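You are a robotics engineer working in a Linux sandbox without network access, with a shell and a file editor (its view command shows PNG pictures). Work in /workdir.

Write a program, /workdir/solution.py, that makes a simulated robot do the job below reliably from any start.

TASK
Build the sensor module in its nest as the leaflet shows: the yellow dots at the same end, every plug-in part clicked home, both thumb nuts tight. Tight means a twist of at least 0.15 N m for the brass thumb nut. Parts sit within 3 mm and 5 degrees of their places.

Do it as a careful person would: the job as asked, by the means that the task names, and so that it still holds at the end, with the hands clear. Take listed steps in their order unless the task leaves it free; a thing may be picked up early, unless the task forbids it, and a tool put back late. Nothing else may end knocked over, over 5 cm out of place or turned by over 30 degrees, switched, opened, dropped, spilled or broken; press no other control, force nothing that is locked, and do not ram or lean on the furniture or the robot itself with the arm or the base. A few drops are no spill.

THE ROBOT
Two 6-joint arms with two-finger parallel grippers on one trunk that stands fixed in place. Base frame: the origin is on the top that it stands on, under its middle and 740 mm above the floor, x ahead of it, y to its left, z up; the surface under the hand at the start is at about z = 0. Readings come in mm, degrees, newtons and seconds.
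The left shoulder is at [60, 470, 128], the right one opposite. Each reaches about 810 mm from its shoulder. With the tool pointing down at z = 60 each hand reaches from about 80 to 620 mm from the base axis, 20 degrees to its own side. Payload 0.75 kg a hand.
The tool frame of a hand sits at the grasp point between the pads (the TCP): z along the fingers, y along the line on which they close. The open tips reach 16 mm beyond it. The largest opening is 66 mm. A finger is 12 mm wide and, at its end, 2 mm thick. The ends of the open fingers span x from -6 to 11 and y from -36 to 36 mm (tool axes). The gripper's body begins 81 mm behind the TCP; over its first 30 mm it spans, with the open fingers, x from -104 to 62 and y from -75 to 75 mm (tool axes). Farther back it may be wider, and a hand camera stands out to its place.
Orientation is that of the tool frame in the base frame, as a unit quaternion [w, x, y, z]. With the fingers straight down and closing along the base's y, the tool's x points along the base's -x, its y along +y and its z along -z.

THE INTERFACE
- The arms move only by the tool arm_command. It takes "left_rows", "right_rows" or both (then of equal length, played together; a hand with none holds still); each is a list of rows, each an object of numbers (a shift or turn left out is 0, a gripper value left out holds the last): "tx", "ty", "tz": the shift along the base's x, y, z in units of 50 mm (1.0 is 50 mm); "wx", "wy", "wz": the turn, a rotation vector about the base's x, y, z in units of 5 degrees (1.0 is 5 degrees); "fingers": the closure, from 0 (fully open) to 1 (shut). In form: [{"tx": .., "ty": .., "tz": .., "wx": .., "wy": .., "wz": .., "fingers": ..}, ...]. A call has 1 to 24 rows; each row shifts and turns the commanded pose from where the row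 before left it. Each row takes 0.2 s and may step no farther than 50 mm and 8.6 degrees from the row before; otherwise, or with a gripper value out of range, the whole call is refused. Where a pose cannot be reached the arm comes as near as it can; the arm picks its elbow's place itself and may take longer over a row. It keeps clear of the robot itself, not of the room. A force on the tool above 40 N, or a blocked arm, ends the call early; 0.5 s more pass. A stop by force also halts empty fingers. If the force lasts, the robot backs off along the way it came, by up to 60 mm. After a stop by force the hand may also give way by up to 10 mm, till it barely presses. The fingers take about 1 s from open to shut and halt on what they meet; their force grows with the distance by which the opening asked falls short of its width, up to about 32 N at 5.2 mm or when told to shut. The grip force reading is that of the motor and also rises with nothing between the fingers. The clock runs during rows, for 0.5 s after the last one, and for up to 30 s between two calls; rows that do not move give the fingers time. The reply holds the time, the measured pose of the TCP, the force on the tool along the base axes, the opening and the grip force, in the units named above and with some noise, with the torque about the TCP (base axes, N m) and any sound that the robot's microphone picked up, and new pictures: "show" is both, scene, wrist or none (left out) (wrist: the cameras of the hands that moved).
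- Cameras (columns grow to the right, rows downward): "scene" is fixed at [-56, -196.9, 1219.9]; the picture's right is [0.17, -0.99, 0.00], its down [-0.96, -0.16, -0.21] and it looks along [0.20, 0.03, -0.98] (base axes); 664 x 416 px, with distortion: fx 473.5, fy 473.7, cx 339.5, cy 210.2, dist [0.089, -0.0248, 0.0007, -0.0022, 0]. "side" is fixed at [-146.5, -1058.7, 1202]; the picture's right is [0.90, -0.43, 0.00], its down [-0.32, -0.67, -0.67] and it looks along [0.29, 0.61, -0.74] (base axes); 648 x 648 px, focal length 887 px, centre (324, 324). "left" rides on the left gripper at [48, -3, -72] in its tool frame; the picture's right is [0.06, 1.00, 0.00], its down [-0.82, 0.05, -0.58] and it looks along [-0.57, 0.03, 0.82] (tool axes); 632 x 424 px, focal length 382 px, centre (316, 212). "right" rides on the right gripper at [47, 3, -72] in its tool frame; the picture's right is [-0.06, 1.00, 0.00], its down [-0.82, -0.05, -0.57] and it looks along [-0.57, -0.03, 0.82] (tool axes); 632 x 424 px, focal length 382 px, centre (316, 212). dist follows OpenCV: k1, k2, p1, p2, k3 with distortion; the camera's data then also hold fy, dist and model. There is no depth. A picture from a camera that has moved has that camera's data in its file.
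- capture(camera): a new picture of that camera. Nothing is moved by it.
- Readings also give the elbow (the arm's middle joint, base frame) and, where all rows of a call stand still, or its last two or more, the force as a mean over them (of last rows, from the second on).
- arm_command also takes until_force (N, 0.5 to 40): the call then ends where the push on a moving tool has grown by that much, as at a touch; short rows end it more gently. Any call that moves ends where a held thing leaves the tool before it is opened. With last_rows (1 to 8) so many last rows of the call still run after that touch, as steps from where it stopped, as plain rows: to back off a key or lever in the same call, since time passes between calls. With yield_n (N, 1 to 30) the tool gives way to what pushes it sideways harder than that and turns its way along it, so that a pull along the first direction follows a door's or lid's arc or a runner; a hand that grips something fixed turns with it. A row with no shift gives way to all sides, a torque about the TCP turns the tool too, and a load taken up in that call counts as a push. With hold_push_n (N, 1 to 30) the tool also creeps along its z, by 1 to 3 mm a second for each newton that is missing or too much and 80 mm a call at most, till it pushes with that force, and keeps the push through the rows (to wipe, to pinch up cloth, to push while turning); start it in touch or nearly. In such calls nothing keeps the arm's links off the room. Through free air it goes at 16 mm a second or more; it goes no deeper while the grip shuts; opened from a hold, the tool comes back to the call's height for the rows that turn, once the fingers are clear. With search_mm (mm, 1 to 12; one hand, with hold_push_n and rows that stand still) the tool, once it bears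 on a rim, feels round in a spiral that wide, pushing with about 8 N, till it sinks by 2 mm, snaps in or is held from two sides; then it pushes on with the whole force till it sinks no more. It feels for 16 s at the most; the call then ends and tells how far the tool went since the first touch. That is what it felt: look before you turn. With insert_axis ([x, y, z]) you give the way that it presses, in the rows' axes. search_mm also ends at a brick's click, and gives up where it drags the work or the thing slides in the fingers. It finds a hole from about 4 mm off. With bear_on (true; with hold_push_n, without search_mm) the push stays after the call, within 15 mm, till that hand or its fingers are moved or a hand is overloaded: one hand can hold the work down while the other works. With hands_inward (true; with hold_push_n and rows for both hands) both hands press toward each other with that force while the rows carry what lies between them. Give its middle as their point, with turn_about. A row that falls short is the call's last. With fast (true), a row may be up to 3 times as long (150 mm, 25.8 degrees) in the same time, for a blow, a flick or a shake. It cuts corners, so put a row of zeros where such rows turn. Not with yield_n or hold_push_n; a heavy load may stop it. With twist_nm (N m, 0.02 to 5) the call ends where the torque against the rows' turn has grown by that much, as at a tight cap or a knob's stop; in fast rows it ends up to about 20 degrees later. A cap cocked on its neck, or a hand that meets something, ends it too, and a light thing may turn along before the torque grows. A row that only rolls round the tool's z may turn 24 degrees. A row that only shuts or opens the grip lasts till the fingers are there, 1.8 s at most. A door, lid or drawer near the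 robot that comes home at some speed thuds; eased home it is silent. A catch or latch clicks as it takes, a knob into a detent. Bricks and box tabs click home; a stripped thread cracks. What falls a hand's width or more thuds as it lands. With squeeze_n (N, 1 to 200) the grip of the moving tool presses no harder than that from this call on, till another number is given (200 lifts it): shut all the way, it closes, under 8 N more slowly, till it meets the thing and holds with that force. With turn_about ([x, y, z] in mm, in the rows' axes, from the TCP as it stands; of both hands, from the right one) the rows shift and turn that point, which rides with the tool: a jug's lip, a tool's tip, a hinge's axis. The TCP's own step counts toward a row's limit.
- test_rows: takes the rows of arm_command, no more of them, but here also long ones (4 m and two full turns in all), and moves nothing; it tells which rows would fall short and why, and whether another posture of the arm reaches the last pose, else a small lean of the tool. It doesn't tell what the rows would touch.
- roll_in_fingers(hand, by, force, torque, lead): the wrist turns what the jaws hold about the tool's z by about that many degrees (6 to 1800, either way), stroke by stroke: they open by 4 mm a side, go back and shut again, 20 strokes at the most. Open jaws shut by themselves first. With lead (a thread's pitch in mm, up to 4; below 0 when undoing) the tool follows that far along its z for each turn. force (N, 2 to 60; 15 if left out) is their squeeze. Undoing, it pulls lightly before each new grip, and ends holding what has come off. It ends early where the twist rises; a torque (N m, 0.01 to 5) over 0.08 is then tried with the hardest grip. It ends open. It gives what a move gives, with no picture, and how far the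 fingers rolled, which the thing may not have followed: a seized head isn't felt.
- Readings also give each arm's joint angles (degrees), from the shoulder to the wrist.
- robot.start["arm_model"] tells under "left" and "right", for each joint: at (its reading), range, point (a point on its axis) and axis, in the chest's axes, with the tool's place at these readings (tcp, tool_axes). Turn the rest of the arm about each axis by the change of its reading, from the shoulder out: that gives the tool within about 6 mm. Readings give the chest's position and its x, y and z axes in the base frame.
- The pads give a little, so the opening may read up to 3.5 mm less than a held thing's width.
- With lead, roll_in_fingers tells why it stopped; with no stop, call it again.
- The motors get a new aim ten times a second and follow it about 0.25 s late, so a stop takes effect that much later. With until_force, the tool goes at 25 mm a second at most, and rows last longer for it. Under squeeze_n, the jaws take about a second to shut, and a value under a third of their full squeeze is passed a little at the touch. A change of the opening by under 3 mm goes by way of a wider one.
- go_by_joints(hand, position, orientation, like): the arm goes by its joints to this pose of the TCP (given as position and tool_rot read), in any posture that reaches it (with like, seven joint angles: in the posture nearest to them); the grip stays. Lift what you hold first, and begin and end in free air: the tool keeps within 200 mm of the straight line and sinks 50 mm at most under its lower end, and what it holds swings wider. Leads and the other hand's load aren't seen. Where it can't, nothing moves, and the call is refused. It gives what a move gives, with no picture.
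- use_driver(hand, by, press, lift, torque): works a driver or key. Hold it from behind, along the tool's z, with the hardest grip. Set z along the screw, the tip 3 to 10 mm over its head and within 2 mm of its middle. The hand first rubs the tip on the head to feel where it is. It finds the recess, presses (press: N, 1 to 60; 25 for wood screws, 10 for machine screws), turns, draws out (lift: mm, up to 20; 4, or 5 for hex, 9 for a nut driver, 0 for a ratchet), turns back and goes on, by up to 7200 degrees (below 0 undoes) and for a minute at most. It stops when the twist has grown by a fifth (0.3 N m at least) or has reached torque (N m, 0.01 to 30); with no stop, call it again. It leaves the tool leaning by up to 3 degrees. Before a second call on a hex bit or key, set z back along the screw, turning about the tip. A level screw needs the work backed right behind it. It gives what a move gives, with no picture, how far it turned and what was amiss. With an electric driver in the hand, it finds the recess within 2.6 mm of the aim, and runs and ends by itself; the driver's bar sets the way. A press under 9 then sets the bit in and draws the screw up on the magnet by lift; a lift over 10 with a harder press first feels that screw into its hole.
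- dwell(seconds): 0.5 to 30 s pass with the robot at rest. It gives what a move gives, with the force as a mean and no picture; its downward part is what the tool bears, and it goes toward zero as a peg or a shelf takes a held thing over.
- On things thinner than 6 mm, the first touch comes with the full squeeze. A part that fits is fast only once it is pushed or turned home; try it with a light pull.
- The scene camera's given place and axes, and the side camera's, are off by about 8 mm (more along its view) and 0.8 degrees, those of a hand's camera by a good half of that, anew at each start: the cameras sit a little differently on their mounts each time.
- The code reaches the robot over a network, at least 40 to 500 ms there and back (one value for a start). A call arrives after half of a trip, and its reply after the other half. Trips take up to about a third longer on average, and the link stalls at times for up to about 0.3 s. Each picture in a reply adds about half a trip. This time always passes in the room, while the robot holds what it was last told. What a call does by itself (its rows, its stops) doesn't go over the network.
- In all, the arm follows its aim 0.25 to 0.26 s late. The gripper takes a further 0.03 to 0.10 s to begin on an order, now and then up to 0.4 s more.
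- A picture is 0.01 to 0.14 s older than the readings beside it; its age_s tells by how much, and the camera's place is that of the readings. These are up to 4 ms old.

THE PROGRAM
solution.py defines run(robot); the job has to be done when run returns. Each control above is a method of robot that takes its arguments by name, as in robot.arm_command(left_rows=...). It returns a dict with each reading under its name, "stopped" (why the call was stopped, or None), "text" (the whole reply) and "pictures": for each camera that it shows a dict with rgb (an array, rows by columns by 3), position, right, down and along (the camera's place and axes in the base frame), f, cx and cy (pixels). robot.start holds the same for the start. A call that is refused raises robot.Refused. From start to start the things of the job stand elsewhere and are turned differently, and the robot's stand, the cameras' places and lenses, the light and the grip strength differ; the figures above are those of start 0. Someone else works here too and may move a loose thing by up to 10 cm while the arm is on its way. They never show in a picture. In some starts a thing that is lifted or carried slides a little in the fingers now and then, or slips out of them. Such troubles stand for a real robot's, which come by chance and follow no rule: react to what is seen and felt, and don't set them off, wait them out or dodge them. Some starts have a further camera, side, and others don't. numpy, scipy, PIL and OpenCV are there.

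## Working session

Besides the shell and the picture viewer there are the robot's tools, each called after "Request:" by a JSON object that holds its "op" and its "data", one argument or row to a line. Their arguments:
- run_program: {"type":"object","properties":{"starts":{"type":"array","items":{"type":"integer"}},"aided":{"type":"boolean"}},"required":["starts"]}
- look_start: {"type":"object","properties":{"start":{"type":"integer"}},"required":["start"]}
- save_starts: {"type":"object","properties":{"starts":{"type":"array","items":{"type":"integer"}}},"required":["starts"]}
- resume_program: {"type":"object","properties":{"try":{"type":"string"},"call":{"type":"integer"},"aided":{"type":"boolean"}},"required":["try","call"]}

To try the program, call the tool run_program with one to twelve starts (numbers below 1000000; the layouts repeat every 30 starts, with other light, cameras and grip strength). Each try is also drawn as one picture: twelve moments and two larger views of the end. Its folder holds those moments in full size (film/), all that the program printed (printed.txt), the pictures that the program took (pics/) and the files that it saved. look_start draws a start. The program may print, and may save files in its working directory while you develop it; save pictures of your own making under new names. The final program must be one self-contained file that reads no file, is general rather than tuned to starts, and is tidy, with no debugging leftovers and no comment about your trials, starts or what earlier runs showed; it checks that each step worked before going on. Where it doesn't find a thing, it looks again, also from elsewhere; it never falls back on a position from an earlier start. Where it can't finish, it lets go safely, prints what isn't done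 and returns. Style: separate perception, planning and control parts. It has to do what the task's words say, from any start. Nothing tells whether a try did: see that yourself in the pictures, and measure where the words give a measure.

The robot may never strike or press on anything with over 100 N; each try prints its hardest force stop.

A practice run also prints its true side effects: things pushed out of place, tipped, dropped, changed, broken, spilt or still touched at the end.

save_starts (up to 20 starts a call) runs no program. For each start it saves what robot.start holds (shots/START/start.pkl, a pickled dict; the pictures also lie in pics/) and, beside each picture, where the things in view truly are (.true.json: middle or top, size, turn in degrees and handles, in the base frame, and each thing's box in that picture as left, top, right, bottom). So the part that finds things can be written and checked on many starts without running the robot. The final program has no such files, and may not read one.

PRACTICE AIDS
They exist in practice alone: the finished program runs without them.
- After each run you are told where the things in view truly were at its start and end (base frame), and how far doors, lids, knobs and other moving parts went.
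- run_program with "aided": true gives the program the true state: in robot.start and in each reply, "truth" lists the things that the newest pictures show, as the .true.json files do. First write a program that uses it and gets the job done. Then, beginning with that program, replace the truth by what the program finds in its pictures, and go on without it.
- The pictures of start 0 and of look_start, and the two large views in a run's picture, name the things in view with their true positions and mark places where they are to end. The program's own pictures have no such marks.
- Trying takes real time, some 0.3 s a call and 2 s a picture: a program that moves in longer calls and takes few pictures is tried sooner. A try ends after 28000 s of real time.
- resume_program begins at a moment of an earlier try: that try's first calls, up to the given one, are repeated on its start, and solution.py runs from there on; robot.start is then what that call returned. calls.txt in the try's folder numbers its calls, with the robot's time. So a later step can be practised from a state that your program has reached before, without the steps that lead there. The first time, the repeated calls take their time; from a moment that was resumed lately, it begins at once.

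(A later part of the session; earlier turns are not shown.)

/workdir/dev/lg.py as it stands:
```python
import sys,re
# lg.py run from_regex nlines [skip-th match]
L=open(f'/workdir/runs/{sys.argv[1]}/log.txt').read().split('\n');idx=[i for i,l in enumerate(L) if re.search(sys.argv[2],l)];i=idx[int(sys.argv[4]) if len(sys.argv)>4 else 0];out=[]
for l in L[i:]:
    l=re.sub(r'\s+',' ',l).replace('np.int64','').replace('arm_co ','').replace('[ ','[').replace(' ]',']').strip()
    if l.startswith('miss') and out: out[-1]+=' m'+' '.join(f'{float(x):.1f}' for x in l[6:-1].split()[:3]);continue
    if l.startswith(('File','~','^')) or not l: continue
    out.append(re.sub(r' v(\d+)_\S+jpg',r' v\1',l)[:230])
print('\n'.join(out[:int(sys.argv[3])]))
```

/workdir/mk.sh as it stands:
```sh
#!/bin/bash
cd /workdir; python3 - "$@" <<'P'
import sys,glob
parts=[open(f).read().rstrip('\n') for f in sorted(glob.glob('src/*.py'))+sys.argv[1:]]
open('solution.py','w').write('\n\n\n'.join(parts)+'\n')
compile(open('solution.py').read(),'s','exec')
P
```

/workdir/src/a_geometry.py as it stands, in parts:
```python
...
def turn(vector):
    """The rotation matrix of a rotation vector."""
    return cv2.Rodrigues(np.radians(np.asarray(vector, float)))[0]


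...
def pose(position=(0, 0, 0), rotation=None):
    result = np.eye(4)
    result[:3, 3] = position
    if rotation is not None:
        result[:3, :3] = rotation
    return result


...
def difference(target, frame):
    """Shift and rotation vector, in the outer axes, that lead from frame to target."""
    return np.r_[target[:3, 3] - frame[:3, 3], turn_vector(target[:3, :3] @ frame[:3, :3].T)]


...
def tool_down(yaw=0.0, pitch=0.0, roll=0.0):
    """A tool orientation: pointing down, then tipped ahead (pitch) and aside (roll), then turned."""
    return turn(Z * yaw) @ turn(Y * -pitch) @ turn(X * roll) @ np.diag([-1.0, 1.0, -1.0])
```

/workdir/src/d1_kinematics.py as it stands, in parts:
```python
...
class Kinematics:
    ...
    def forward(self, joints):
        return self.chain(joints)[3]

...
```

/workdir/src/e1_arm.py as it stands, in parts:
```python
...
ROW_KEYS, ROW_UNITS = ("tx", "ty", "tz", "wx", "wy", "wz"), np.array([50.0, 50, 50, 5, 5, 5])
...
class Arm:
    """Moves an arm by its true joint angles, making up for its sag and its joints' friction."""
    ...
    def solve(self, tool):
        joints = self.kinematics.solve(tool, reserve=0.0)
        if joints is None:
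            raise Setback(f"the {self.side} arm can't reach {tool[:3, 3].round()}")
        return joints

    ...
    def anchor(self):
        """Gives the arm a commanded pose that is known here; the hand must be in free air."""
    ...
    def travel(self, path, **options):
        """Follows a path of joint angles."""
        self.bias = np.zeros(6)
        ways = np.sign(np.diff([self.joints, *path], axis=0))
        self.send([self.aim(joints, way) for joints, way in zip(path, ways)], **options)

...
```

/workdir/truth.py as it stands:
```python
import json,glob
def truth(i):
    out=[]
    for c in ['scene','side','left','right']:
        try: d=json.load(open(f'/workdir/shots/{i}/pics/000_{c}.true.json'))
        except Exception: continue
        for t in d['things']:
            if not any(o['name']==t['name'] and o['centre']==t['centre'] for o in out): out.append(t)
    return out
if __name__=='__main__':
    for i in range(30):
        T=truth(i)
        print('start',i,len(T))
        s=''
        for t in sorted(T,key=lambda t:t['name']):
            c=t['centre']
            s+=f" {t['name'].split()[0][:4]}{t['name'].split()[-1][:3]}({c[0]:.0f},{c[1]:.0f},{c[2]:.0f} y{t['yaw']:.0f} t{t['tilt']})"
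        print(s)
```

Request:
{"op": "run_program", "data": {
  "starts": [38,39,43,50,58,37,44,45,46,47],
  "aided": true
}}

```text
start 38: the program ran to its end; ended at 233 s after 107 calls; force stops 0; side effects: none; picture: runs/031_start38/film.png
truly, at the start (base frame, mm): circuit board middle [62.0, -316.0, 5.0], turned -166.0 degrees; clear cover middle [359.0, -305.0, 28.0], turned -94.0 degrees; spacer middle [264.0, 438.0, 15.0], turned 158.0 degrees; spacer middle [16.0, 267.0, 7.0], turned 52.0 degrees; spacer middle [120.0, 88.0, 7.0], turned -14.0 degrees; spacer middle [351.0, 161.0, 7.0], turned -129.0 degrees; terminal plug middle [229.0, 322.0, 20.0], turned -167.0 degrees; blade fuse middle [509.0, 359.0, 5.0], turned -106.0 degrees; blade fuse middle [377.0, 101.0, 5.0], turned 95.0 degrees; relay middle [564.0, 229.0, 16.0], turned 165.0 degrees; red sensor card middle [240.0, 255.0, 25.0], turned -90.0 degrees; blue sensor card middle [300.0, 405.0, 25.0], turned -90.0 degrees; yellow sensor card middle [240.0, 355.0, 25.0], turned -90.0 degrees; terminal plug middle [326.0, 291.0, 20.0], turned -32.0 degrees; brass thumb nut middle [270.0, 501.0, 8.0], turned -119.0 degrees; brass thumb nut middle [472.0, 255.0, 8.0], turned 8.0 degrees
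truly, at the end (base frame, mm): circuit board middle [62.0, -316.0, 5.0], turned -166.0 degrees; clear cover middle [359.0, -305.0, 28.0], turned -94.0 degrees; spacer middle [255.0, -82.0, 35.0], turned -69.0 degrees; spacer middle [284.0, 84.0, 35.0], turned 69.0 degrees; spacer middle [284.0, -82.0, 35.0], turned -36.0 degrees; spacer middle [254.0, 84.0, 35.0], turned 169.0 degrees; terminal plug middle [229.0, 322.0, 20.0], turned -167.0 degrees; blade fuse middle [509.0, 359.0, 5.0], turned -106.0 degrees; blade fuse middle [377.0, 101.0, 5.0], turned 95.0 degrees; relay middle [564.0, 229.0, 16.0], turned 165.0 degrees; red sensor card middle [240.0, 255.0, 25.0], turned -90.0 degrees; blue sensor card middle [300.0, 405.0, 25.0], turned -90.0 degrees; yellow sensor card middle [240.0, 355.0, 25.0], turned -90.0 degrees; terminal plug middle [326.0, 291.0, 20.0], turned -32.0 degrees; brass thumb nut middle [270.0, 501.0, 8.0], turned -119.0 degrees; brass thumb nut middle [472.0, 255.0, 8.0], turned 8.0 degrees
board: the right arm stopped: out of reach
board: the right arm stopped: out of reach
board: the right arm stopped: out of reach
SKIP board skip

start 39: the program ran to its end; ended at 1055 s after 445 calls; force stops 0; side effects: none; picture: runs/031_start39/film.png
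truly, at the start (base frame, mm): circuit board middle [108.0, -274.0, 5.0], turned -111.0 degrees; clear cover middle [380.0, -162.0, 28.0], turned 88.0 degrees; spacer middle [248.0, 477.0, 7.0], turned -2.0 degrees; spacer middle [440.0, 287.0, 7.0], turned -132.0 degrees; spacer middle [439.0, -28.0, 7.0], turned 42.0 degrees; spacer middle [369.0, 76.0, 7.0], turned 153.0 degrees; terminal plug middle [292.0, 360.0, 21.0], turned -88.0 degrees; blade fuse middle [524.0, 368.0, 5.0], turned 164.0 degrees; blade fuse middle [139.0, 125.0, 5.0], turned -116.0 degrees; relay middle [396.0, 420.0, 24.0], turned 56.0 degrees; red sensor card middle [236.0, 258.0, 25.0], turned -88.0 degrees; blue sensor card middle [290.0, 410.0, 25.0], turned -88.0 degrees; yellow sensor card middle [232.0, 358.0, 25.0], turned -88.0 degrees; terminal plug middle [409.0, 196.0, 12.0], turned 63.0 degrees; brass thumb nut middle [502.0, 313.0, 8.0], turned -148.0 degrees; brass thumb nut middle [415.0, 156.0, 8.0], turned 87.0 degrees
truly, at the end (base frame, mm): circuit board middle [270.0, 1.0, 47.0], turned -90.0 degrees; clear cover middle [271.0, 0.0, 56.0], turned -90.0 degrees; spacer middle [255.0, -82.0, 35.0], turned 70.0 degrees; spacer middle [285.0, -82.0, 35.0], turned 164.0 degrees; spacer middle [285.0, 83.0, 35.0], turned 59.0 degrees; spacer middle [256.0, 83.0, 35.0], turned 109.0 degrees; terminal plug middle [270.0, 67.0, 57.0], turned -90.0 degrees; blade fuse middle [269.0, 48.0, 58.0], turned -90.0 degrees; blade fuse middle [269.0, 29.0, 58.0], turned -90.0 degrees; relay middle [270.0, 11.0, 61.0], turned 90.0 degrees; red sensor card middle [270.0, -9.0, 62.0], turned 89.0 degrees; blue sensor card middle [269.0, -28.0, 61.0], turned 90.0 degrees; yellow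 sensor card middle [270.0, -47.0, 61.0], turned 90.0 degrees; terminal plug middle [270.0, -66.0, 58.0], turned 90.0 degrees; brass thumb nut middle [271.0, 133.0, 41.0], turned 109.0 degrees; brass thumb nut middle [270.0, -131.0, 41.0], turned 74.0 degrees

start 43: the program ran to its end; ended at 1075 s after 437 calls; force stops 0; side effects: none; picture: runs/031_start43/film.png
truly, at the start (base frame, mm): circuit board middle [95.0, -150.0, 5.0], turned 11.0 degrees; clear cover middle [465.0, -288.0, 28.0], turned -68.0 degrees; spacer middle [347.0, 602.0, 7.0], turned 74.0 degrees; spacer middle [577.0, 403.0, 7.0], turned 95.0 degrees; spacer middle [374.0, 195.0, 7.0], turned -116.0 degrees; spacer middle [178.0, 551.0, 7.0], turned -77.0 degrees; terminal plug middle [261.0, 597.0, 12.0], turned -152.0 degrees; blade fuse middle [549.0, 480.0, 5.0], turned 143.0 degrees; blade fuse middle [384.0, 114.0, 5.0], turned -40.0 degrees; relay middle [371.0, 396.0, 24.0], turned -125.0 degrees; red sensor card middle [235.0, 346.0, 25.0], turned -91.0 degrees; blue sensor card middle [298.0, 495.0, 25.0], turned -91.0 degrees; yellow sensor card middle [237.0, 446.0, 25.0], turned -91.0 degrees; terminal plug middle [363.0, 440.0, 20.0], turned 59.0 degrees; brass thumb nut middle [440.0, 586.0, 8.0], turned -36.0 degrees; brass thumb nut middle [535.0, 420.0, 8.0], turned -94.0 degrees
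truly, at the end (base frame, mm): circuit board middle [270.0, 100.0, 47.0], turned -91.0 degrees; clear cover middle [271.0, 100.0, 56.0], turned 90.0 degrees; spacer middle [286.0, 183.0, 35.0], turned -58.0 degrees; spacer middle [285.0, 17.0, 35.0], turned -127.0 degrees; spacer middle [255.0, 18.0, 35.0], turned 166.0 degrees; spacer middle [256.0, 183.0, 35.0], turned 161.0 degrees; terminal plug middle [270.0, 34.0, 57.0], turned 89.0 degrees; blade fuse middle [270.0, 148.0, 58.0], turned -91.0 degrees; blade fuse middle [270.0, 129.0, 58.0], turned -91.0 degrees; relay middle [270.0, 110.0, 61.0], turned -90.0 degrees; red sensor card middle [270.0, 91.0, 61.0], turned -91.0 degrees; blue sensor card middle [270.0, 72.0, 61.0], turned 89.0 degrees; yellow sensor card middle [270.0, 53.0, 61.0], turned -92.0 degrees; terminal plug middle [271.0, 167.0, 58.0], turned -91.0 degrees; brass thumb nut middle [270.0, -31.0, 41.0], turned 137.0 degrees; brass thumb nut middle [271.0, 233.0, 41.0], turned 127.0 degrees

start 50: the program ran to its end; ended at 1198 s after 496 calls; force stops 0; side effects: none; picture: runs/031_start50/film.png
truly, at the start (base frame, mm): circuit board middle [320.0, -208.0, 8.0], turned -65.0 degrees; clear cover middle [431.0, -488.0, 28.0], turned 59.0 degrees; spacer middle [137.0, 128.0, 15.0], turned -91.0 degrees; spacer middle [64.0, 90.0, 7.0], turned -136.0 degrees; spacer middle [385.0, -11.0, 7.0], turned -13.0 degrees; spacer middle [338.0, 12.0, 7.0], turned 38.0 degrees; terminal plug middle [221.0, 295.0, 20.0], turned -19.0 degrees; blade fuse middle [269.0, 331.0, 13.0], turned -78.0 degrees; blade fuse middle [144.0, 367.0, 5.0], turned -172.0 degrees; relay middle [343.0, 109.0, 16.0], turned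 -13.0 degrees; red sensor card middle [116.0, 160.0, 25.0], turned -94.0 degrees; blue sensor card middle [186.0, 306.0, 25.0], turned -94.0 degrees; yellow sensor card middle [123.0, 260.0, 25.0], turned -94.0 degrees; terminal plug middle [221.0, 173.0, 20.0], turned -54.0 degrees; brass thumb nut middle [496.0, 184.0, 8.0], turned -19.0 degrees; brass thumb nut middle [324.0, 63.0, 8.0], turned 0.0 degrees
truly, at the end (base frame, mm): circuit board middle [221.0, -149.0, 47.0], turned -90.0 degrees; clear cover middle [220.0, -150.0, 55.0], turned -90.0 degrees; spacer middle [206.0, -232.0, 35.0], turned -96.0 degrees; spacer middle [235.0, -232.0, 35.0], turned 42.0 degrees; spacer middle [236.0, -66.0, 35.0], turned 58.0 degrees; spacer middle [206.0, -66.0, 35.0], turned 61.0 degrees; terminal plug middle [221.0, -216.0, 57.0], turned 90.0 degrees; blade fuse middle [221.0, -102.0, 58.0], turned -90.0 degrees; blade fuse middle [221.0, -121.0, 58.0], turned -90.0 degrees; relay middle [221.0, -140.0, 61.0], turned -90.0 degrees; red sensor card middle [221.0, -159.0, 62.0], turned 89.0 degrees; blue sensor card middle [221.0, -178.0, 61.0], turned 91.0 degrees; yellow sensor card middle [221.0, -197.0, 61.0], turned 90.0 degrees; terminal plug middle [221.0, -83.0, 57.0], turned -91.0 degrees; brass thumb nut middle [221.0, -281.0, 41.0], turned -60.0 degrees; brass thumb nut middle [221.0, -17.0, 41.0], turned 135.0 degrees
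nut: the right arm stopped: stopped in row 22 (right hand): the held thing left the tool; the commanded pose is now the measured one

start 58: the program ran to its end; ended at 1212 s after 488 calls; force stops 0; side effects: none; picture: runs/031_start58/film.png
truly, at the start (base frame, mm): circuit board middle [279.0, -353.0, 17.0], turned -2.0 degrees; clear cover middle [451.0, -507.0, 28.0], turned 86.0 degrees; spacer middle [410.0, 74.0, 7.0], turned 175.0 degrees; spacer middle [409.0, 280.0, 15.0], turned -13.0 degrees; spacer middle [432.0, -73.0, 7.0], turned -49.0 degrees; terminal plug middle [244.0, 381.0, 12.0], turned 123.0 degrees; blade fuse middle [139.0, 176.0, 5.0], turned 77.0 degrees; blade fuse middle [361.0, -135.0, 5.0], turned 109.0 degrees; relay middle [440.0, 6.0, 16.0], turned 112.0 degrees; red sensor card middle [240.0, 155.0, 25.0], turned -90.0 degrees; blue sensor card middle [300.0, 305.0, 25.0], turned -90.0 degrees; yellow sensor card middle [240.0, 255.0, 25.0], turned -90.0 degrees; terminal plug middle [82.0, 129.0, 12.0], turned -30.0 degrees; brass thumb nut middle [409.0, 239.0, 16.0], turned -36.0 degrees; brass thumb nut middle [396.0, 185.0, 16.0], turned -90.0 degrees; module base middle [263.0, -100.0, 28.0], turned -90.0 degrees
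truly, at the end (base frame, mm): circuit board middle [270.0, -100.0, 47.0], turned -90.0 degrees; clear cover middle [271.0, -100.0, 55.0], turned -90.0 degrees; spacer middle [286.0, -17.0, 35.0], turned 101.0 degrees; spacer middle [255.0, -182.0, 35.0], turned -100.0 degrees; spacer middle [285.0, -182.0, 35.0], turned -164.0 degrees; terminal plug middle [270.0, -166.0, 57.0], turned 90.0 degrees; blade fuse middle [271.0, -71.0, 58.0], turned -90.0 degrees; blade fuse middle [270.0, -52.0, 58.0], turned -90.0 degrees; relay middle [271.0, -90.0, 61.0], turned 90.0 degrees; blue sensor card middle [271.0, -128.0, 61.0], turned -91.0 degrees; yellow sensor card middle [271.0, -147.0, 61.0], turned 90.0 degrees; terminal plug middle [271.0, -33.0, 57.0], turned -90.0 degrees; brass thumb nut middle [271.0, 33.0, 41.0], turned -43.0 degrees; brass thumb nut middle [271.0, -231.0, 41.0], turned -27.0 degrees; board rest middle [250.0, -431.0, 7.0], turned -90.0 degrees

start 37: the program ran to its end; ended at 333 s after 132 calls; force stops 0; side effects: none; picture: runs/031_start37/film.png
truly, at the start (base frame, mm): circuit board middle [107.0, -205.0, 5.0], turned 100.0 degrees; clear cover middle [348.0, -303.0, 28.0], turned -91.0 degrees; spacer middle [158.0, 641.0, 7.0], turned -118.0 degrees; spacer middle [95.0, 346.0, 7.0], turned -66.0 degrees; spacer middle [231.0, 583.0, 7.0], turned -100.0 degrees; spacer middle [294.0, 564.0, 7.0], turned -123.0 degrees; terminal plug middle [366.0, 439.0, 20.0], turned -88.0 degrees; blade fuse middle [405.0, 242.0, 5.0], turned -43.0 degrees; blade fuse middle [390.0, 42.0, 5.0], turned 5.0 degrees; relay middle [150.0, 202.0, 16.0], turned -10.0 degrees; red sensor card middle [240.0, 355.0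, 25.0], turned -90.0 degrees; blue sensor card middle [300.0, 505.0, 25.0], turned -90.0 degrees; yellow sensor card middle [240.0, 455.0, 25.0], turned -90.0 degrees; terminal plug middle [165.0, 278.0, 12.0], turned 29.0 degrees; brass thumb nut middle [396.0, 475.0, 16.0], turned -90.0 degrees; brass thumb nut middle [440.0, 420.0, 12.0], turned -84.0 degrees
truly, at the end (base frame, mm): circuit board middle [107.0, -205.0, 5.0], turned 100.0 degrees; clear cover middle [348.0, -303.0, 28.0], turned -91.0 degrees; spacer middle [285.0, 184.0, 35.0], turned 86.0 degrees; spacer middle [255.0, 18.0, 35.0], turned -81.0 degrees; spacer middle [255.0, 183.0, 35.0], turned 139.0 degrees; spacer middle [284.0, 18.0, 35.0], turned 57.0 degrees; terminal plug middle [366.0, 439.0, 20.0], turned -88.0 degrees; blade fuse middle [405.0, 242.0, 5.0], turned -43.0 degrees; blade fuse middle [390.0, 42.0, 5.0], turned 5.0 degrees; relay middle [150.0, 202.0, 16.0], turned -10.0 degrees; red sensor card middle [240.0, 355.0, 25.0], turned -90.0 degrees; blue sensor card middle [300.0, 505.0, 25.0], turned -90.0 degrees; yellow sensor card middle [240.0, 455.0, 25.0], turned -90.0 degrees; terminal plug middle [165.0, 278.0, 12.0], turned 29.0 degrees; brass thumb nut middle [396.0, 475.0, 16.0], turned -90.0 degrees; brass thumb nut middle [440.0, 420.0, 12.0], turned -84.0 degrees
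board: the fingers closed to 0 mm on the board
board: no grasp brings the board to its place
board: no grasp brings the board to its place
SKIP board skip

start 44: the program ran to its end; ended at 267 s after 105 calls; force stops 0; side effects: none; picture: runs/031_start44/film.png
truly, at the start (base frame, mm): circuit board middle [138.0, -229.0, 17.0], turned -53.0 degrees; clear cover middle [451.0, -228.0, 28.0], turned 85.0 degrees; spacer middle [513.0, 581.0, 7.0], turned 121.0 degrees; spacer middle [112.0, 303.0, 7.0], turned 135.0 degrees; spacer middle [409.0, 405.0, 15.0], turned 18.0 degrees; spacer middle [452.0, 424.0, 7.0], turned 106.0 degrees; terminal plug middle [394.0, 439.0, 20.0], turned -54.0 degrees; blade fuse middle [351.0, 282.0, 5.0], turned -19.0 degrees; blade fuse middle [382.0, 516.0, 13.0], turned -30.0 degrees; relay middle [343.0, 576.0, 7.0], turned 65.0 degrees; red sensor card middle [240.0, 355.0, 25.0], turned -90.0 degrees; blue sensor card middle [300.0, 505.0, 25.0], turned -90.0 degrees; yellow sensor card middle [240.0, 455.0, 25.0], turned -90.0 degrees; terminal plug middle [294.0, 386.0, 20.0], turned -117.0 degrees; brass thumb nut middle [590.0, 442.0, 8.0], turned 98.0 degrees; brass thumb nut middle [439.0, 361.0, 12.0], turned 89.0 degrees
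truly, at the end (base frame, mm): circuit board middle [131.0, -233.0, 13.0], turned -56.0 degrees; clear cover middle [451.0, -228.0, 28.0], turned 85.0 degrees; spacer middle [284.0, 17.0, 35.0], turned -11.0 degrees; spacer middle [254.0, 183.0, 35.0], turned -72.0 degrees; spacer middle [285.0, 183.0, 35.0], turned 142.0 degrees; spacer middle [254.0, 18.0, 35.0], turned -25.0 degrees; terminal plug middle [394.0, 439.0, 20.0], turned -54.0 degrees; blade fuse middle [351.0, 282.0, 5.0], turned -19.0 degrees; blade fuse middle [382.0, 516.0, 13.0], turned -29.0 degrees; relay middle [343.0, 576.0, 7.0], turned 65.0 degrees; red sensor card middle [240.0, 355.0, 25.0], turned -90.0 degrees; blue sensor card middle [300.0, 505.0, 25.0], turned -90.0 degrees; yellow sensor card middle [240.0, 455.0, 25.0], turned -90.0 degrees; terminal plug middle [294.0, 386.0, 20.0], turned -117.0 degrees; brass thumb nut middle [590.0, 442.0, 8.0], turned 98.0 degrees; brass thumb nut middle [439.0, 361.0, 12.0], turned 89.0 degrees
board: there is no free way for the hand
SKIP board the hand can't be freed

start 45: the program ran to its end; ended at 298 s after 126 calls; force stops 0; side effects: none; picture: runs/031_start45/film.png
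truly, at the start (base frame, mm): circuit board middle [207.0, -520.0, 17.0], turned -121.0 degrees; clear cover middle [458.0, -472.0, 28.0], turned -54.0 degrees; spacer middle [183.0, 250.0, 7.0], turned 11.0 degrees; spacer middle [105.0, -25.0, 7.0], turned 133.0 degrees; spacer middle [153.0, 183.0, 7.0], turned 41.0 degrees; spacer middle [83.0, 310.0, 7.0], turned 60.0 degrees; terminal plug middle [349.0, 239.0, 15.0], turned 138.0 degrees; blade fuse middle [396.0, 216.0, 13.0], turned 135.0 degrees; blade fuse middle [419.0, 285.0, 13.0], turned 121.0 degrees; relay middle [382.0, 137.0, 24.0], turned 60.0 degrees; red sensor card middle [260.0, 164.0, 25.0], turned -91.0 degrees; blue sensor card middle [322.0, 313.0, 25.0], turned -91.0 degrees; yellow sensor card middle [261.0, 264.0, 25.0], turned -91.0 degrees; terminal plug middle [311.0, 104.0, 12.0], turned -131.0 degrees; brass thumb nut middle [421.0, 323.0, 16.0], turned -112.0 degrees; brass thumb nut middle [361.0, 72.0, 8.0], turned -50.0 degrees
truly, at the end (base frame, mm): circuit board middle [207.0, -520.0, 17.0], turned -121.0 degrees; clear cover middle [458.0, -472.0, 28.0], turned -54.0 degrees; spacer middle [284.0, -182.0, 35.0], turned -80.0 degrees; spacer middle [254.0, -182.0, 35.0], turned 22.0 degrees; spacer middle [284.0, -16.0, 35.0], turned -115.0 degrees; spacer middle [254.0, -16.0, 35.0], turned 150.0 degrees; terminal plug middle [349.0, 239.0, 15.0], turned 138.0 degrees; blade fuse middle [396.0, 216.0, 13.0], turned 135.0 degrees; blade fuse middle [419.0, 285.0, 13.0], turned 121.0 degrees; relay middle [382.0, 137.0, 24.0], turned 60.0 degrees; red sensor card middle [260.0, 164.0, 25.0], turned -91.0 degrees; blue sensor card middle [322.0, 313.0, 25.0], turned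 -91.0 degrees; yellow sensor card middle [261.0, 264.0, 25.0], turned -91.0 degrees; terminal plug middle [311.0, 104.0, 12.0], turned -131.0 degrees; brass thumb nut middle [421.0, 323.0, 16.0], turned -112.0 degrees; brass thumb nut middle [361.0, 72.0, 8.0], turned -50.0 degrees
board: the right arm stopped: out of reach
board: the right arm stopped: out of reach
board: the right arm stopped: out of reach
SKIP board skip

start 46: the program ran to its end; ended at 34 s after 21 calls; force stops 0; side effects: none; picture: runs/031_start46/film.png
truly, at the start (base frame, mm): circuit board middle [67.0, -265.0, 12.0], turned 173.0 degrees; clear cover middle [449.0, -338.0, 28.0], turned 176.0 degrees; spacer middle [106.0, 149.0, 7.0], turned 70.0 degrees; spacer middle [514.0, 318.0, 7.0], turned -44.0 degrees; spacer middle [178.0, 152.0, 7.0], turned -95.0 degrees; spacer middle [395.0, 157.0, 7.0], turned 84.0 degrees; terminal plug middle [295.0, 401.0, 20.0], turned 117.0 degrees; blade fuse middle [359.0, 354.0, 10.0], turned -173.0 degrees; blade fuse middle [104.0, 62.0, 5.0], turned 44.0 degrees; relay middle [364.0, 49.0, 16.0], turned -69.0 degrees; red sensor card middle [180.0, 258.0, 25.0], turned -83.0 degrees; blue sensor card middle [221.0, 414.0, 25.0], turned -83.0 degrees; yellow sensor card middle [168.0, 358.0, 25.0], turned -83.0 degrees; terminal plug middle [311.0, 349.0, 20.0], turned -49.0 degrees; brass thumb nut middle [505.0, 271.0, 8.0], turned 113.0 degrees; brass thumb nut middle [422.0, 243.0, 8.0], turned 96.0 degrees
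truly, at the end (base frame, mm): circuit board middle [67.0, -265.0, 12.0], turned 173.0 degrees; clear cover middle [449.0, -338.0, 28.0], turned 176.0 degrees; spacer middle [106.0, 149.0, 7.0], turned 70.0 degrees; spacer middle [514.0, 318.0, 7.0], turned -44.0 degrees; spacer middle [178.0, 152.0, 7.0], turned -95.0 degrees; spacer middle [395.0, 157.0, 7.0], turned 84.0 degrees; terminal plug middle [295.0, 401.0, 20.0], turned 117.0 degrees; blade fuse middle [359.0, 354.0, 10.0], turned -173.0 degrees; blade fuse middle [104.0, 62.0, 5.0], turned 44.0 degrees; relay middle [364.0, 49.0, 16.0], turned -69.0 degrees; red sensor card middle [180.0, 258.0, 25.0], turned -83.0 degrees; blue sensor card middle [221.0, 414.0, 25.0], turned -83.0 degrees; yellow sensor card middle [168.0, 358.0, 25.0], turned -83.0 degrees; terminal plug middle [311.0, 349.0, 20.0], turned -49.0 degrees; brass thumb nut middle [505.0, 271.0, 8.0], turned 113.0 degrees; brass thumb nut middle [422.0, 243.0, 8.0], turned 96.0 degrees
Setback("the nest wasn't found") left ['spacer', 'spacer', 'spacer', 'spacer', 'board', 'red card', 'blue card', 'yellow card', 'relay', 'fuse', 'fuse', 'plug', 'plug', 'cover', 'nut', 'nut']

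start 47: the program ran to its end; ended at 1183 s after 525 calls; force stops 0; side effects: none; picture: runs/031_start47/film.png
truly, at the start (base frame, mm): circuit board middle [78.0, -281.0, 15.0], turned -24.0 degrees; clear cover middle [390.0, -314.0, 28.0], turned -90.0 degrees; spacer middle [392.0, -61.0, 7.0], turned 89.0 degrees; spacer middle [367.0, 271.0, 15.0], turned -70.0 degrees; spacer middle [142.0, -167.0, 7.0], turned 119.0 degrees; spacer middle [223.0, 172.0, 15.0], turned -22.0 degrees; terminal plug middle [347.0, 416.0, 12.0], turned 17.0 degrees; blade fuse middle [354.0, -74.0, 5.0], turned 107.0 degrees; blade fuse middle [179.0, 222.0, 7.0], turned 2.0 degrees; relay middle [446.0, 67.0, 16.0], turned -62.0 degrees; red sensor card middle [215.0, 141.0, 25.0], turned -92.0 degrees; blue sensor card middle [281.0, 288.0, 25.0], turned -92.0 degrees; yellow sensor card middle [219.0, 240.0, 25.0], turned -92.0 degrees; terminal plug middle [277.0, 188.0, 21.0], turned -92.0 degrees; brass thumb nut middle [463.0, 257.0, 8.0], turned 118.0 degrees; brass thumb nut middle [353.0, 126.0, 16.0], turned 90.0 degrees
truly, at the end (base frame, mm): circuit board middle [270.0, -100.0, 47.0], turned -91.0 degrees; clear cover middle [270.0, -100.0, 55.0], turned 89.0 degrees; spacer middle [286.0, -17.0, 35.0], turned 7.0 degrees; spacer middle [284.0, -182.0, 35.0], turned -162.0 degrees; spacer middle [256.0, -16.0, 35.0], turned 32.0 degrees; spacer middle [254.0, -182.0, 35.0], turned -116.0 degrees; terminal plug middle [270.0, -166.0, 57.0], turned -90.0 degrees; blade fuse middle [271.0, -52.0, 58.0], turned -91.0 degrees; blade fuse middle [271.0, -71.0, 58.0], turned -91.0 degrees; relay middle [271.0, -90.0, 61.0],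 turned -91.0 degrees; red sensor card middle [270.0, -109.0, 61.0], turned 90.0 degrees; blue sensor card middle [270.0, -128.0, 61.0], turned -91.0 degrees; yellow sensor card middle [270.0, -147.0, 61.0], turned -90.0 degrees; terminal plug middle [271.0, -33.0, 58.0], turned 89.0 degrees; brass thumb nut middle [269.0, -231.0, 41.0], turned 41.0 degrees; brass thumb nut middle [271.0, 33.0, 41.0], turned -5.0 degrees
yellow card: the place of the yellow card isn't seen
nut: the left arm stopped: stopped in row 22 (left hand): the held thing left the tool; the commanded pose is now the measured one
```

```bash
cd /workdir; for s in 38 45 37 44; do echo "--- $s"; python3 dev/lg.py 031_start$s '===== board' 30 | grep -v "^inspected\|^TRUE" | sed 's/right hand out of reach, approached as far as the arm can: //' | cut -c1-170 | head -19; done
```

```text
--- 38
===== board t188 cpu28 real249 rss374
#89 t190.9 r r12 [27.6 -252.1 242.] w 65.9 F [-0. 12. 6.]
plan right 1 20 [84. -88. 0.] tilt0.0 yaw180.0 cost2.3+0.6 open43,43 tilt20,20 cpu0.6
#90 t195.1 r r14 [77.7 -313.4 40.5] w 42.9 F [-0. 3. 8.] row 13 (row 13: the arm would meet the robot's body; short by 4.0 mm and 0.0 degrees)
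SETBACK the right arm stopped: out of reach
#91 t196.2 r r1 [77.4 -314.2 39.2] w 50.9 F [2. 3. 7.]
#92 t197.8 r r5 [75.9 -317.6 107.8] w 50.9 F [-2. 1. -10.]
#93 t198.7 go_by_ r r0 [76.2 -317.6 108.3] w 50.9 F [2. 5. 2.]
#94 t201.5 r r10 [28.4 -383.8 239.6] w 65.9 F [0. 3. -10.]
plan right 1 10 final cost2.1+1.6 open43,43 tilt10,10 cpu0.0
#95 t205.9 r r17 [270.5 13.2 129.9] w 65.9 F [14. 36. 7.]
fit sight housing sup0.74 n576 [0.6 -0.4 0.7 0. -0. -0.1] v024
#96 t209.6 r r15 [77.4 -312.9 50.] w 42.9 F [1. 2. 8.] row 14 (row 14: the arm would meet the robot's body; short by 10.0 mm and 0.0 degrees)
SETBACK the right arm stopped: out of reach
#97 t210.7 r r1 [76.9 -313.1 48.9] w 50.9 F [4. 1. 7.]
#98 t212.3 r r5 [75.2 -317.8 115.7] w 50.9 F [1. 0. -11.]
#99 t213.2 go_by_ r r0 [75.1 -317.7 116.5] w 50.9 F [3. 2. -1.]
#100 t215.7 r r9 [29.1 -385. 240.3] w 65.9 F [1. 2. -10.]
plan right 0 -20 [84. -88. 0.] tilt0.0 yaw180.0 cost2.2+0.6 open43,43 tilt20,20 cpu0.5
--- 45
===== board t242 cpu30 real321 rss377
#106 t245.3 r r13 [277.2 -507.4 254.4] w 65.6 F [11. -0. 4.]
plan right 1 20 final cost2.4+0.6 open43,43 tilt25,20 cpu0.0
#107 t251.3 r r24 [341.3 -183.5 190.8] w 65.6 F [-11. -12. -4.]
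#108 t254.0 r r10 [269.8 -75.9 125.6] w 65.6 F [1. 2. 6.]
fit sight housing sup0.75 n641 [0.7 -0.7 0.9 -0.1 0. -0.1] v024
#109 t258.0 r r16 [221.3 -501.9 60.5] w 42.7 F [1. -1. 7.] row 15 (row 15: the arm would meet the robot's body; short by 6.0 mm and 0.0 degrees)
SETBACK the right arm stopped: out of reach
#110 t259.2 r r1 [220.8 -501.8 59.1] w 50.7 F [-0. 2. 7.]
#111 t260.9 r r5 [221. -505.3 126.3] w 50.7 F [2. 1. -9.]
#112 t261.8 go_by_ r r0 [221.4 -505.5 127.] w 50.7 F [2. -1. 0.]
#113 t264.4 r r9 [135.2 -546.8 253.1] w 65.6 F [5. -1. -7.]
plan right 1 10 final cost3.0+0.2 open43,43 tilt16,10 cpu0.0
#114 t270.0 r r22 [268.7 -79.3 127.] w 65.6 F [2. 3. 6.]
fit sight housing sup0.76 n590 [0.8 -0.4 0.9 -0. -0. -0.2] v026
#115 t274.0 r r16 [221. -506.5 70.4] w 42.7 F [-1. 1. 7.] row 15 (row 15: the arm would meet the robot's body; short by 17.0 mm and 0.0 degrees)
SETBACK the right arm stopped: out of reach
#116 t275.2 r r1 [221.2 -506.9 69.7] w 50.7 F [-2. 1. 6.]
#117 t277.0 r r5 [218.4 -508.3 137.2] w 50.7 F [4. 3. -8.]
--- 37
===== board t300 cpu35 real375 rss372
#121 t305.6 l r20 [285.9 577.5 298.3] w 25.8 F [12. 5. 6.]
#122 t309.2 r r14 [106. -273.5 242.2] w 66.1 F [3. 10. 7.]
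plan right 1 10 [84. 88. 0.] tilt0.0 yaw180.0 cost7.7+0.2 open43,43 tilt10,10 cpu0.3
#123 t315.6 r r24 [111.7 -220.2 36.3] w 43.1 F [1. 1. 7.]
fit refit board sup0.66 n710 [1.2 2.2 0.8 -0.2 0.6 -0.2] v025
#124 t317.2 r r2 [112.1 -218.7 39.2] w 43.1 F [-4. -8. -2.] m-0.5 -1.6 -1.4
#125 t318.4 r r2 [112.9 -217.7 40.2] w 43.1 F [-0. -11. -2.] m0.2 -0.8 -0.4
#126 t319.6 r r2 [113.3 -216.8 27.2] w 43.1 F [2. 1. 7.] m1.2 -0.0 1.6
#127 t320.8 r r2 [111.5 -216.6 25.4] w 43.1 F [-3. -2. 4.] m-0.5 0.3 -0.1
#128 t322.2 r r1 [111.4 -216.9 24.9] w 0.0 F [0. -4. 5.]
SETBACK the fingers closed to 0 mm on the board
#129 t323.5 r r1 [111.5 -217. 24.9] w 8.1 F [0. 3. 5.]
#130 t326.4 r r10 [59.7 -151.4 242.] w 66.1 F [1. -12. -7.]
SETBACK no grasp brings the board to its place
#131 t328.6 r r2 [57.6 -152.2 240.9] w 66.1 F [-0. 14. 5.]
SETBACK no grasp brings the board to its place
SKIP board skip
#132 t333.0 r r14 [279.3 -583.4 299.1] w 66.1 F [2. 0. -8.]
--- 44
===== board t237 cpu29 real310 rss376
#97 t242.3 l r22 [272.7 583.9 299.1] w 25.7 F [11. 4. 7.]
#98 t245.9 r r13 [106.2 -296.1 248.8] w 66.0 F [4. 8. 8.]
plan right 1 10 [84. 88. 0.] tilt0.0 yaw180.0 cost0.8+0.2 open43,43 tilt23,10 cpu0.3
#99 t249.9 r r12 [100.3 -219. 54.3] w 43.0 F [0. 2. 8.]
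fit refit board sup0.65 n713 [-0. -0.6 -0. 0.2 -0.3 -0.2] v025
#100 t251.5 r r2 [102. -219.7 47.9] w 43.0 F [-2. 2. 8.] m-1.8 0.8 0.2
#101 t252.8 r r2 [103.3 -220. 47.] w 43.0 F [-2. 13. -2.] m-0.6 0.4 -0.7
#102 t254.1 r r2 [110. -216.1 28.2] w 43.0 F [-2. 3. 6.] m0.5 0.2 1.1
#103 t255.4 r r1 [110.8 -216.1 27.6] w 27.5 F [-2. 5. 9.]
#104 t257.5 r r5 [101.2 -223.4 53.3] w 27.5 F [2. 0. -11.]
fit hand board sup0.61 n766 [0.1 -0. 0.3 0. -0.3 0.] v026
SETBACK there is no free way for the hand
plan right 1 10 [84. 88. 0.] tilt0.0 yaw180.0 cost0.8+0.2 open43,43 tilt23,10 cpu0.3
plan right 1 10 [84. 88. 0.] tilt0.0 yaw180.0 cost0.8+0.2 open43,43 tilt23,10 cpu0.3
plan right 1 10 [84. 88. 0.] tilt0.0 yaw180.0 cost0.8+0.2 open43,43 tilt23,10 cpu0.3
SKIP board the hand can't be freed
#105 t266.6 r r23 [289.8 -571.8 300.6] w 65.5 F [-10. 5. -11.]
DONE real342
```

```bash
cd /workdir; python3 - <<'E'
from truth import truth
import numpy as np
for i in range(30):
    T=truth(i);o=''
    for t in T:
        if 'circuit' in t['name'] or 'cover' in t['name']:
            c=np.array(t['centre'][:2])-[60,-470];b=np.degrees(np.arctan2(c[1],c[0]))
            if np.hypot(*c)<290: o+=f" {t['name'][:5]} {t['centre']} r{np.hypot(*c):.0f} rel{(t['yaw']-b+180)%360-180:.0f} t{t['tilt']}"
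    if o: print(i,o)
E
cat > dev/exp_self.py <<'E'
def run(robot):
    arm=Arm(robot,'right');arm.anchor();out=[];k=arm.kinematics;base=k.shoulder*[1,1,0]
    arm.travel([k.solve(pose(base+[300,0,200],tool_down()))])
    for lean,side in ((0,0),(-15,0),(-30,0),(0,25),(0,-25),(0,45),(15,0)):
      for roll in range(-150,180,30):
        for z in (20,60) if side==0 and lean<=0 else (25,):
            R=turn(X*side)@tool_down(0,lean)@turn(Z*roll);start=k.forward(arm.command)
            rs=np.arange(270,90,-9.0) if lean<=0 else np.arange(330,150,-9.0)
            J=[k.solve(pose(base+[r,0,z],R),-30) for r in rs]
            fr=[start]+[k.forward(j) for j in np.linspace(arm.command,J[0],4)[1:-1]]+[pose(base+[r,0,z],R) for r in rs]
            rows=[dict(zip(ROW_KEYS,(difference(b,a)/ROW_UNITS).tolist())) for a,b in zip(fr,fr[1:])]
            try: t=robot.test_rows(right_rows=rows)['text']
            except robot.Refused as e: t='REF '+str(e)
            out.append((lean,side,roll,z,rs,t))
    pickle.dump(out,open('self.pkl','wb'));print(out[0][-1]);print(out[3][-1])
E
./mk.sh dev/harness.py dev/exp_self.py; grep -n "def tool_down" -A4 src/a_geometry.py
```

```text
0  circu [89.0, -280.0, 5.0] r192 rel107 t0
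1  circu [22.0, -265.0, 5.0] r208 rel110 t0 clear [330.0, -477.0, 28.0] r270 rel-87 t0
2  circu [47.0, -293.0, 5.0] r177 rel-70 t0
3  circu [8.0, -250.0, 5.0] r226 rel-11 t0
4  circu [44.0, -223.0, 7.0] r248 rel-68 t2
5  circu [100.0, -292.0, 14.0] r182 rel122 t6
6  circu [104.0, -301.0, 5.0] r175 rel129 t0
7  circu [107.0, -205.0, 5.0] r269 rel20 t0
8  circu [62.0, -316.0, 5.0] r154 rel105 t0
9  circu [108.0, -274.0, 5.0] r202 rel173 t0
10  circu [72.0, -217.0, 5.0] r253 rel-173 t0
11  circu [194.0, -275.0, 5.0] r237 rel-62 t0
12  circu [79.0, -285.0, 5.0] r186 rel-42 t0
14  circu [138.0, -229.0, 17.0] r253 rel-125 t19
15  circu [207.0, -520.0, 17.0] r155 rel-102 t6
16  circu [67.0, -265.0, 12.0] r205 rel85 t18
17  circu [78.0, -281.0, 15.0] r190 rel-109 t21
18  circu [236.0, -441.0, 15.0] r178 rel-122 t8
19  circu [195.0, -278.0, 10.0] r235 rel-11 t0
21  circu [173.0, -326.0, 7.0] r183 rel118 t2
22  circu [303.0, -369.0, 12.0] r263 rel-110 t19
23  circu [141.0, -271.0, 5.0] r215 rel70 t0
24  circu [96.0, -189.0, 5.0] r283 rel170 t0
25  circu [148.0, -274.0, 5.0] r215 rel-134 t0
26  circu [110.0, -247.0, 5.0] r229 rel-150 t0
27  circu [109.0, -228.0, 5.0] r247 rel157 t0
28  circu [279.0, -353.0, 17.0] r248 rel-30 t34
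98:def tool_down(yaw=0.0, pitch=0.0, roll=0.0):
99-    """A tool orientation: pointing down, then tipped ahead (pitch) and aside (roll), then turned."""
100-    return turn(Z * yaw) @ turn(Y * -pitch) @ turn(X * roll) @ np.diag([-1.0, 1.0, -1.0])
```

Request:
{"op": "run_program", "data": {
  "starts": [38],
  "aided": true
}}

```text
start 38: the program ran to its end; ended at 15 s after 112 calls; force stops 0; side effects: none; picture: runs/032_start38/film.png
truly, at the start (base frame, mm): circuit board middle [62.0, -316.0, 5.0], turned -166.0 degrees; clear cover middle [359.0, -305.0, 28.0], turned -94.0 degrees; spacer middle [264.0, 438.0, 15.0], turned 158.0 degrees; spacer middle [16.0, 267.0, 7.0], turned 52.0 degrees; spacer middle [120.0, 88.0, 7.0], turned -14.0 degrees; spacer middle [351.0, 161.0, 7.0], turned -129.0 degrees; terminal plug middle [229.0, 322.0, 20.0], turned -167.0 degrees; blade fuse middle [509.0, 359.0, 5.0], turned -106.0 degrees; blade fuse middle [377.0, 101.0, 5.0], turned 95.0 degrees; relay middle [564.0, 229.0, 16.0], turned 165.0 degrees; red sensor card middle [240.0, 255.0, 25.0], turned -90.0 degrees; blue sensor card middle [300.0, 405.0, 25.0], turned -90.0 degrees; yellow sensor card middle [240.0, 355.0, 25.0], turned -90.0 degrees; terminal plug middle [326.0, 291.0, 20.0], turned -32.0 degrees; brass thumb nut middle [270.0, 501.0, 8.0], turned -119.0 degrees; brass thumb nut middle [472.0, 255.0, 8.0], turned 8.0 degrees
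truly, at the end (base frame, mm): circuit board middle [62.0, -316.0, 5.0], turned -166.0 degrees; clear cover middle [359.0, -305.0, 28.0], turned -94.0 degrees; spacer middle [264.0, 438.0, 15.0], turned 158.0 degrees; spacer middle [16.0, 267.0, 7.0], turned 52.0 degrees; spacer middle [120.0, 88.0, 7.0], turned -14.0 degrees; spacer middle [351.0, 161.0, 7.0], turned -129.0 degrees; terminal plug middle [229.0, 322.0, 20.0], turned -167.0 degrees; blade fuse middle [509.0, 359.0, 5.0], turned -106.0 degrees; blade fuse middle [377.0, 101.0, 5.0], turned 95.0 degrees; relay middle [564.0, 229.0, 16.0], turned 165.0 degrees; red sensor card middle [240.0, 255.0, 25.0], turned -90.0 degrees; blue sensor card middle [300.0, 405.0, 25.0], turned -90.0 degrees; yellow sensor card middle [240.0, 355.0, 25.0], turned -90.0 degrees; terminal plug middle [326.0, 291.0, 20.0], turned -32.0 degrees; brass thumb nut middle [270.0, 501.0, 8.0], turned -119.0 degrees; brass thumb nut middle [472.0, 255.0, 8.0], turned 8.0 degrees
right hand would fall short: row 16, 17, 18, 19, 20, 21, 22 (row 16: the arm would meet the robot's body; short by 10.0 mm and 0.0 degrees; no clear posture reaches the last pose from here)
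right hand would fall short: row 16, 17, 18, 19, 20, 21, 22 (row 16: the arm would meet the robot's body; short by 11.0 mm and 0.0 degrees; no clear posture reaches the last pose from here)
```

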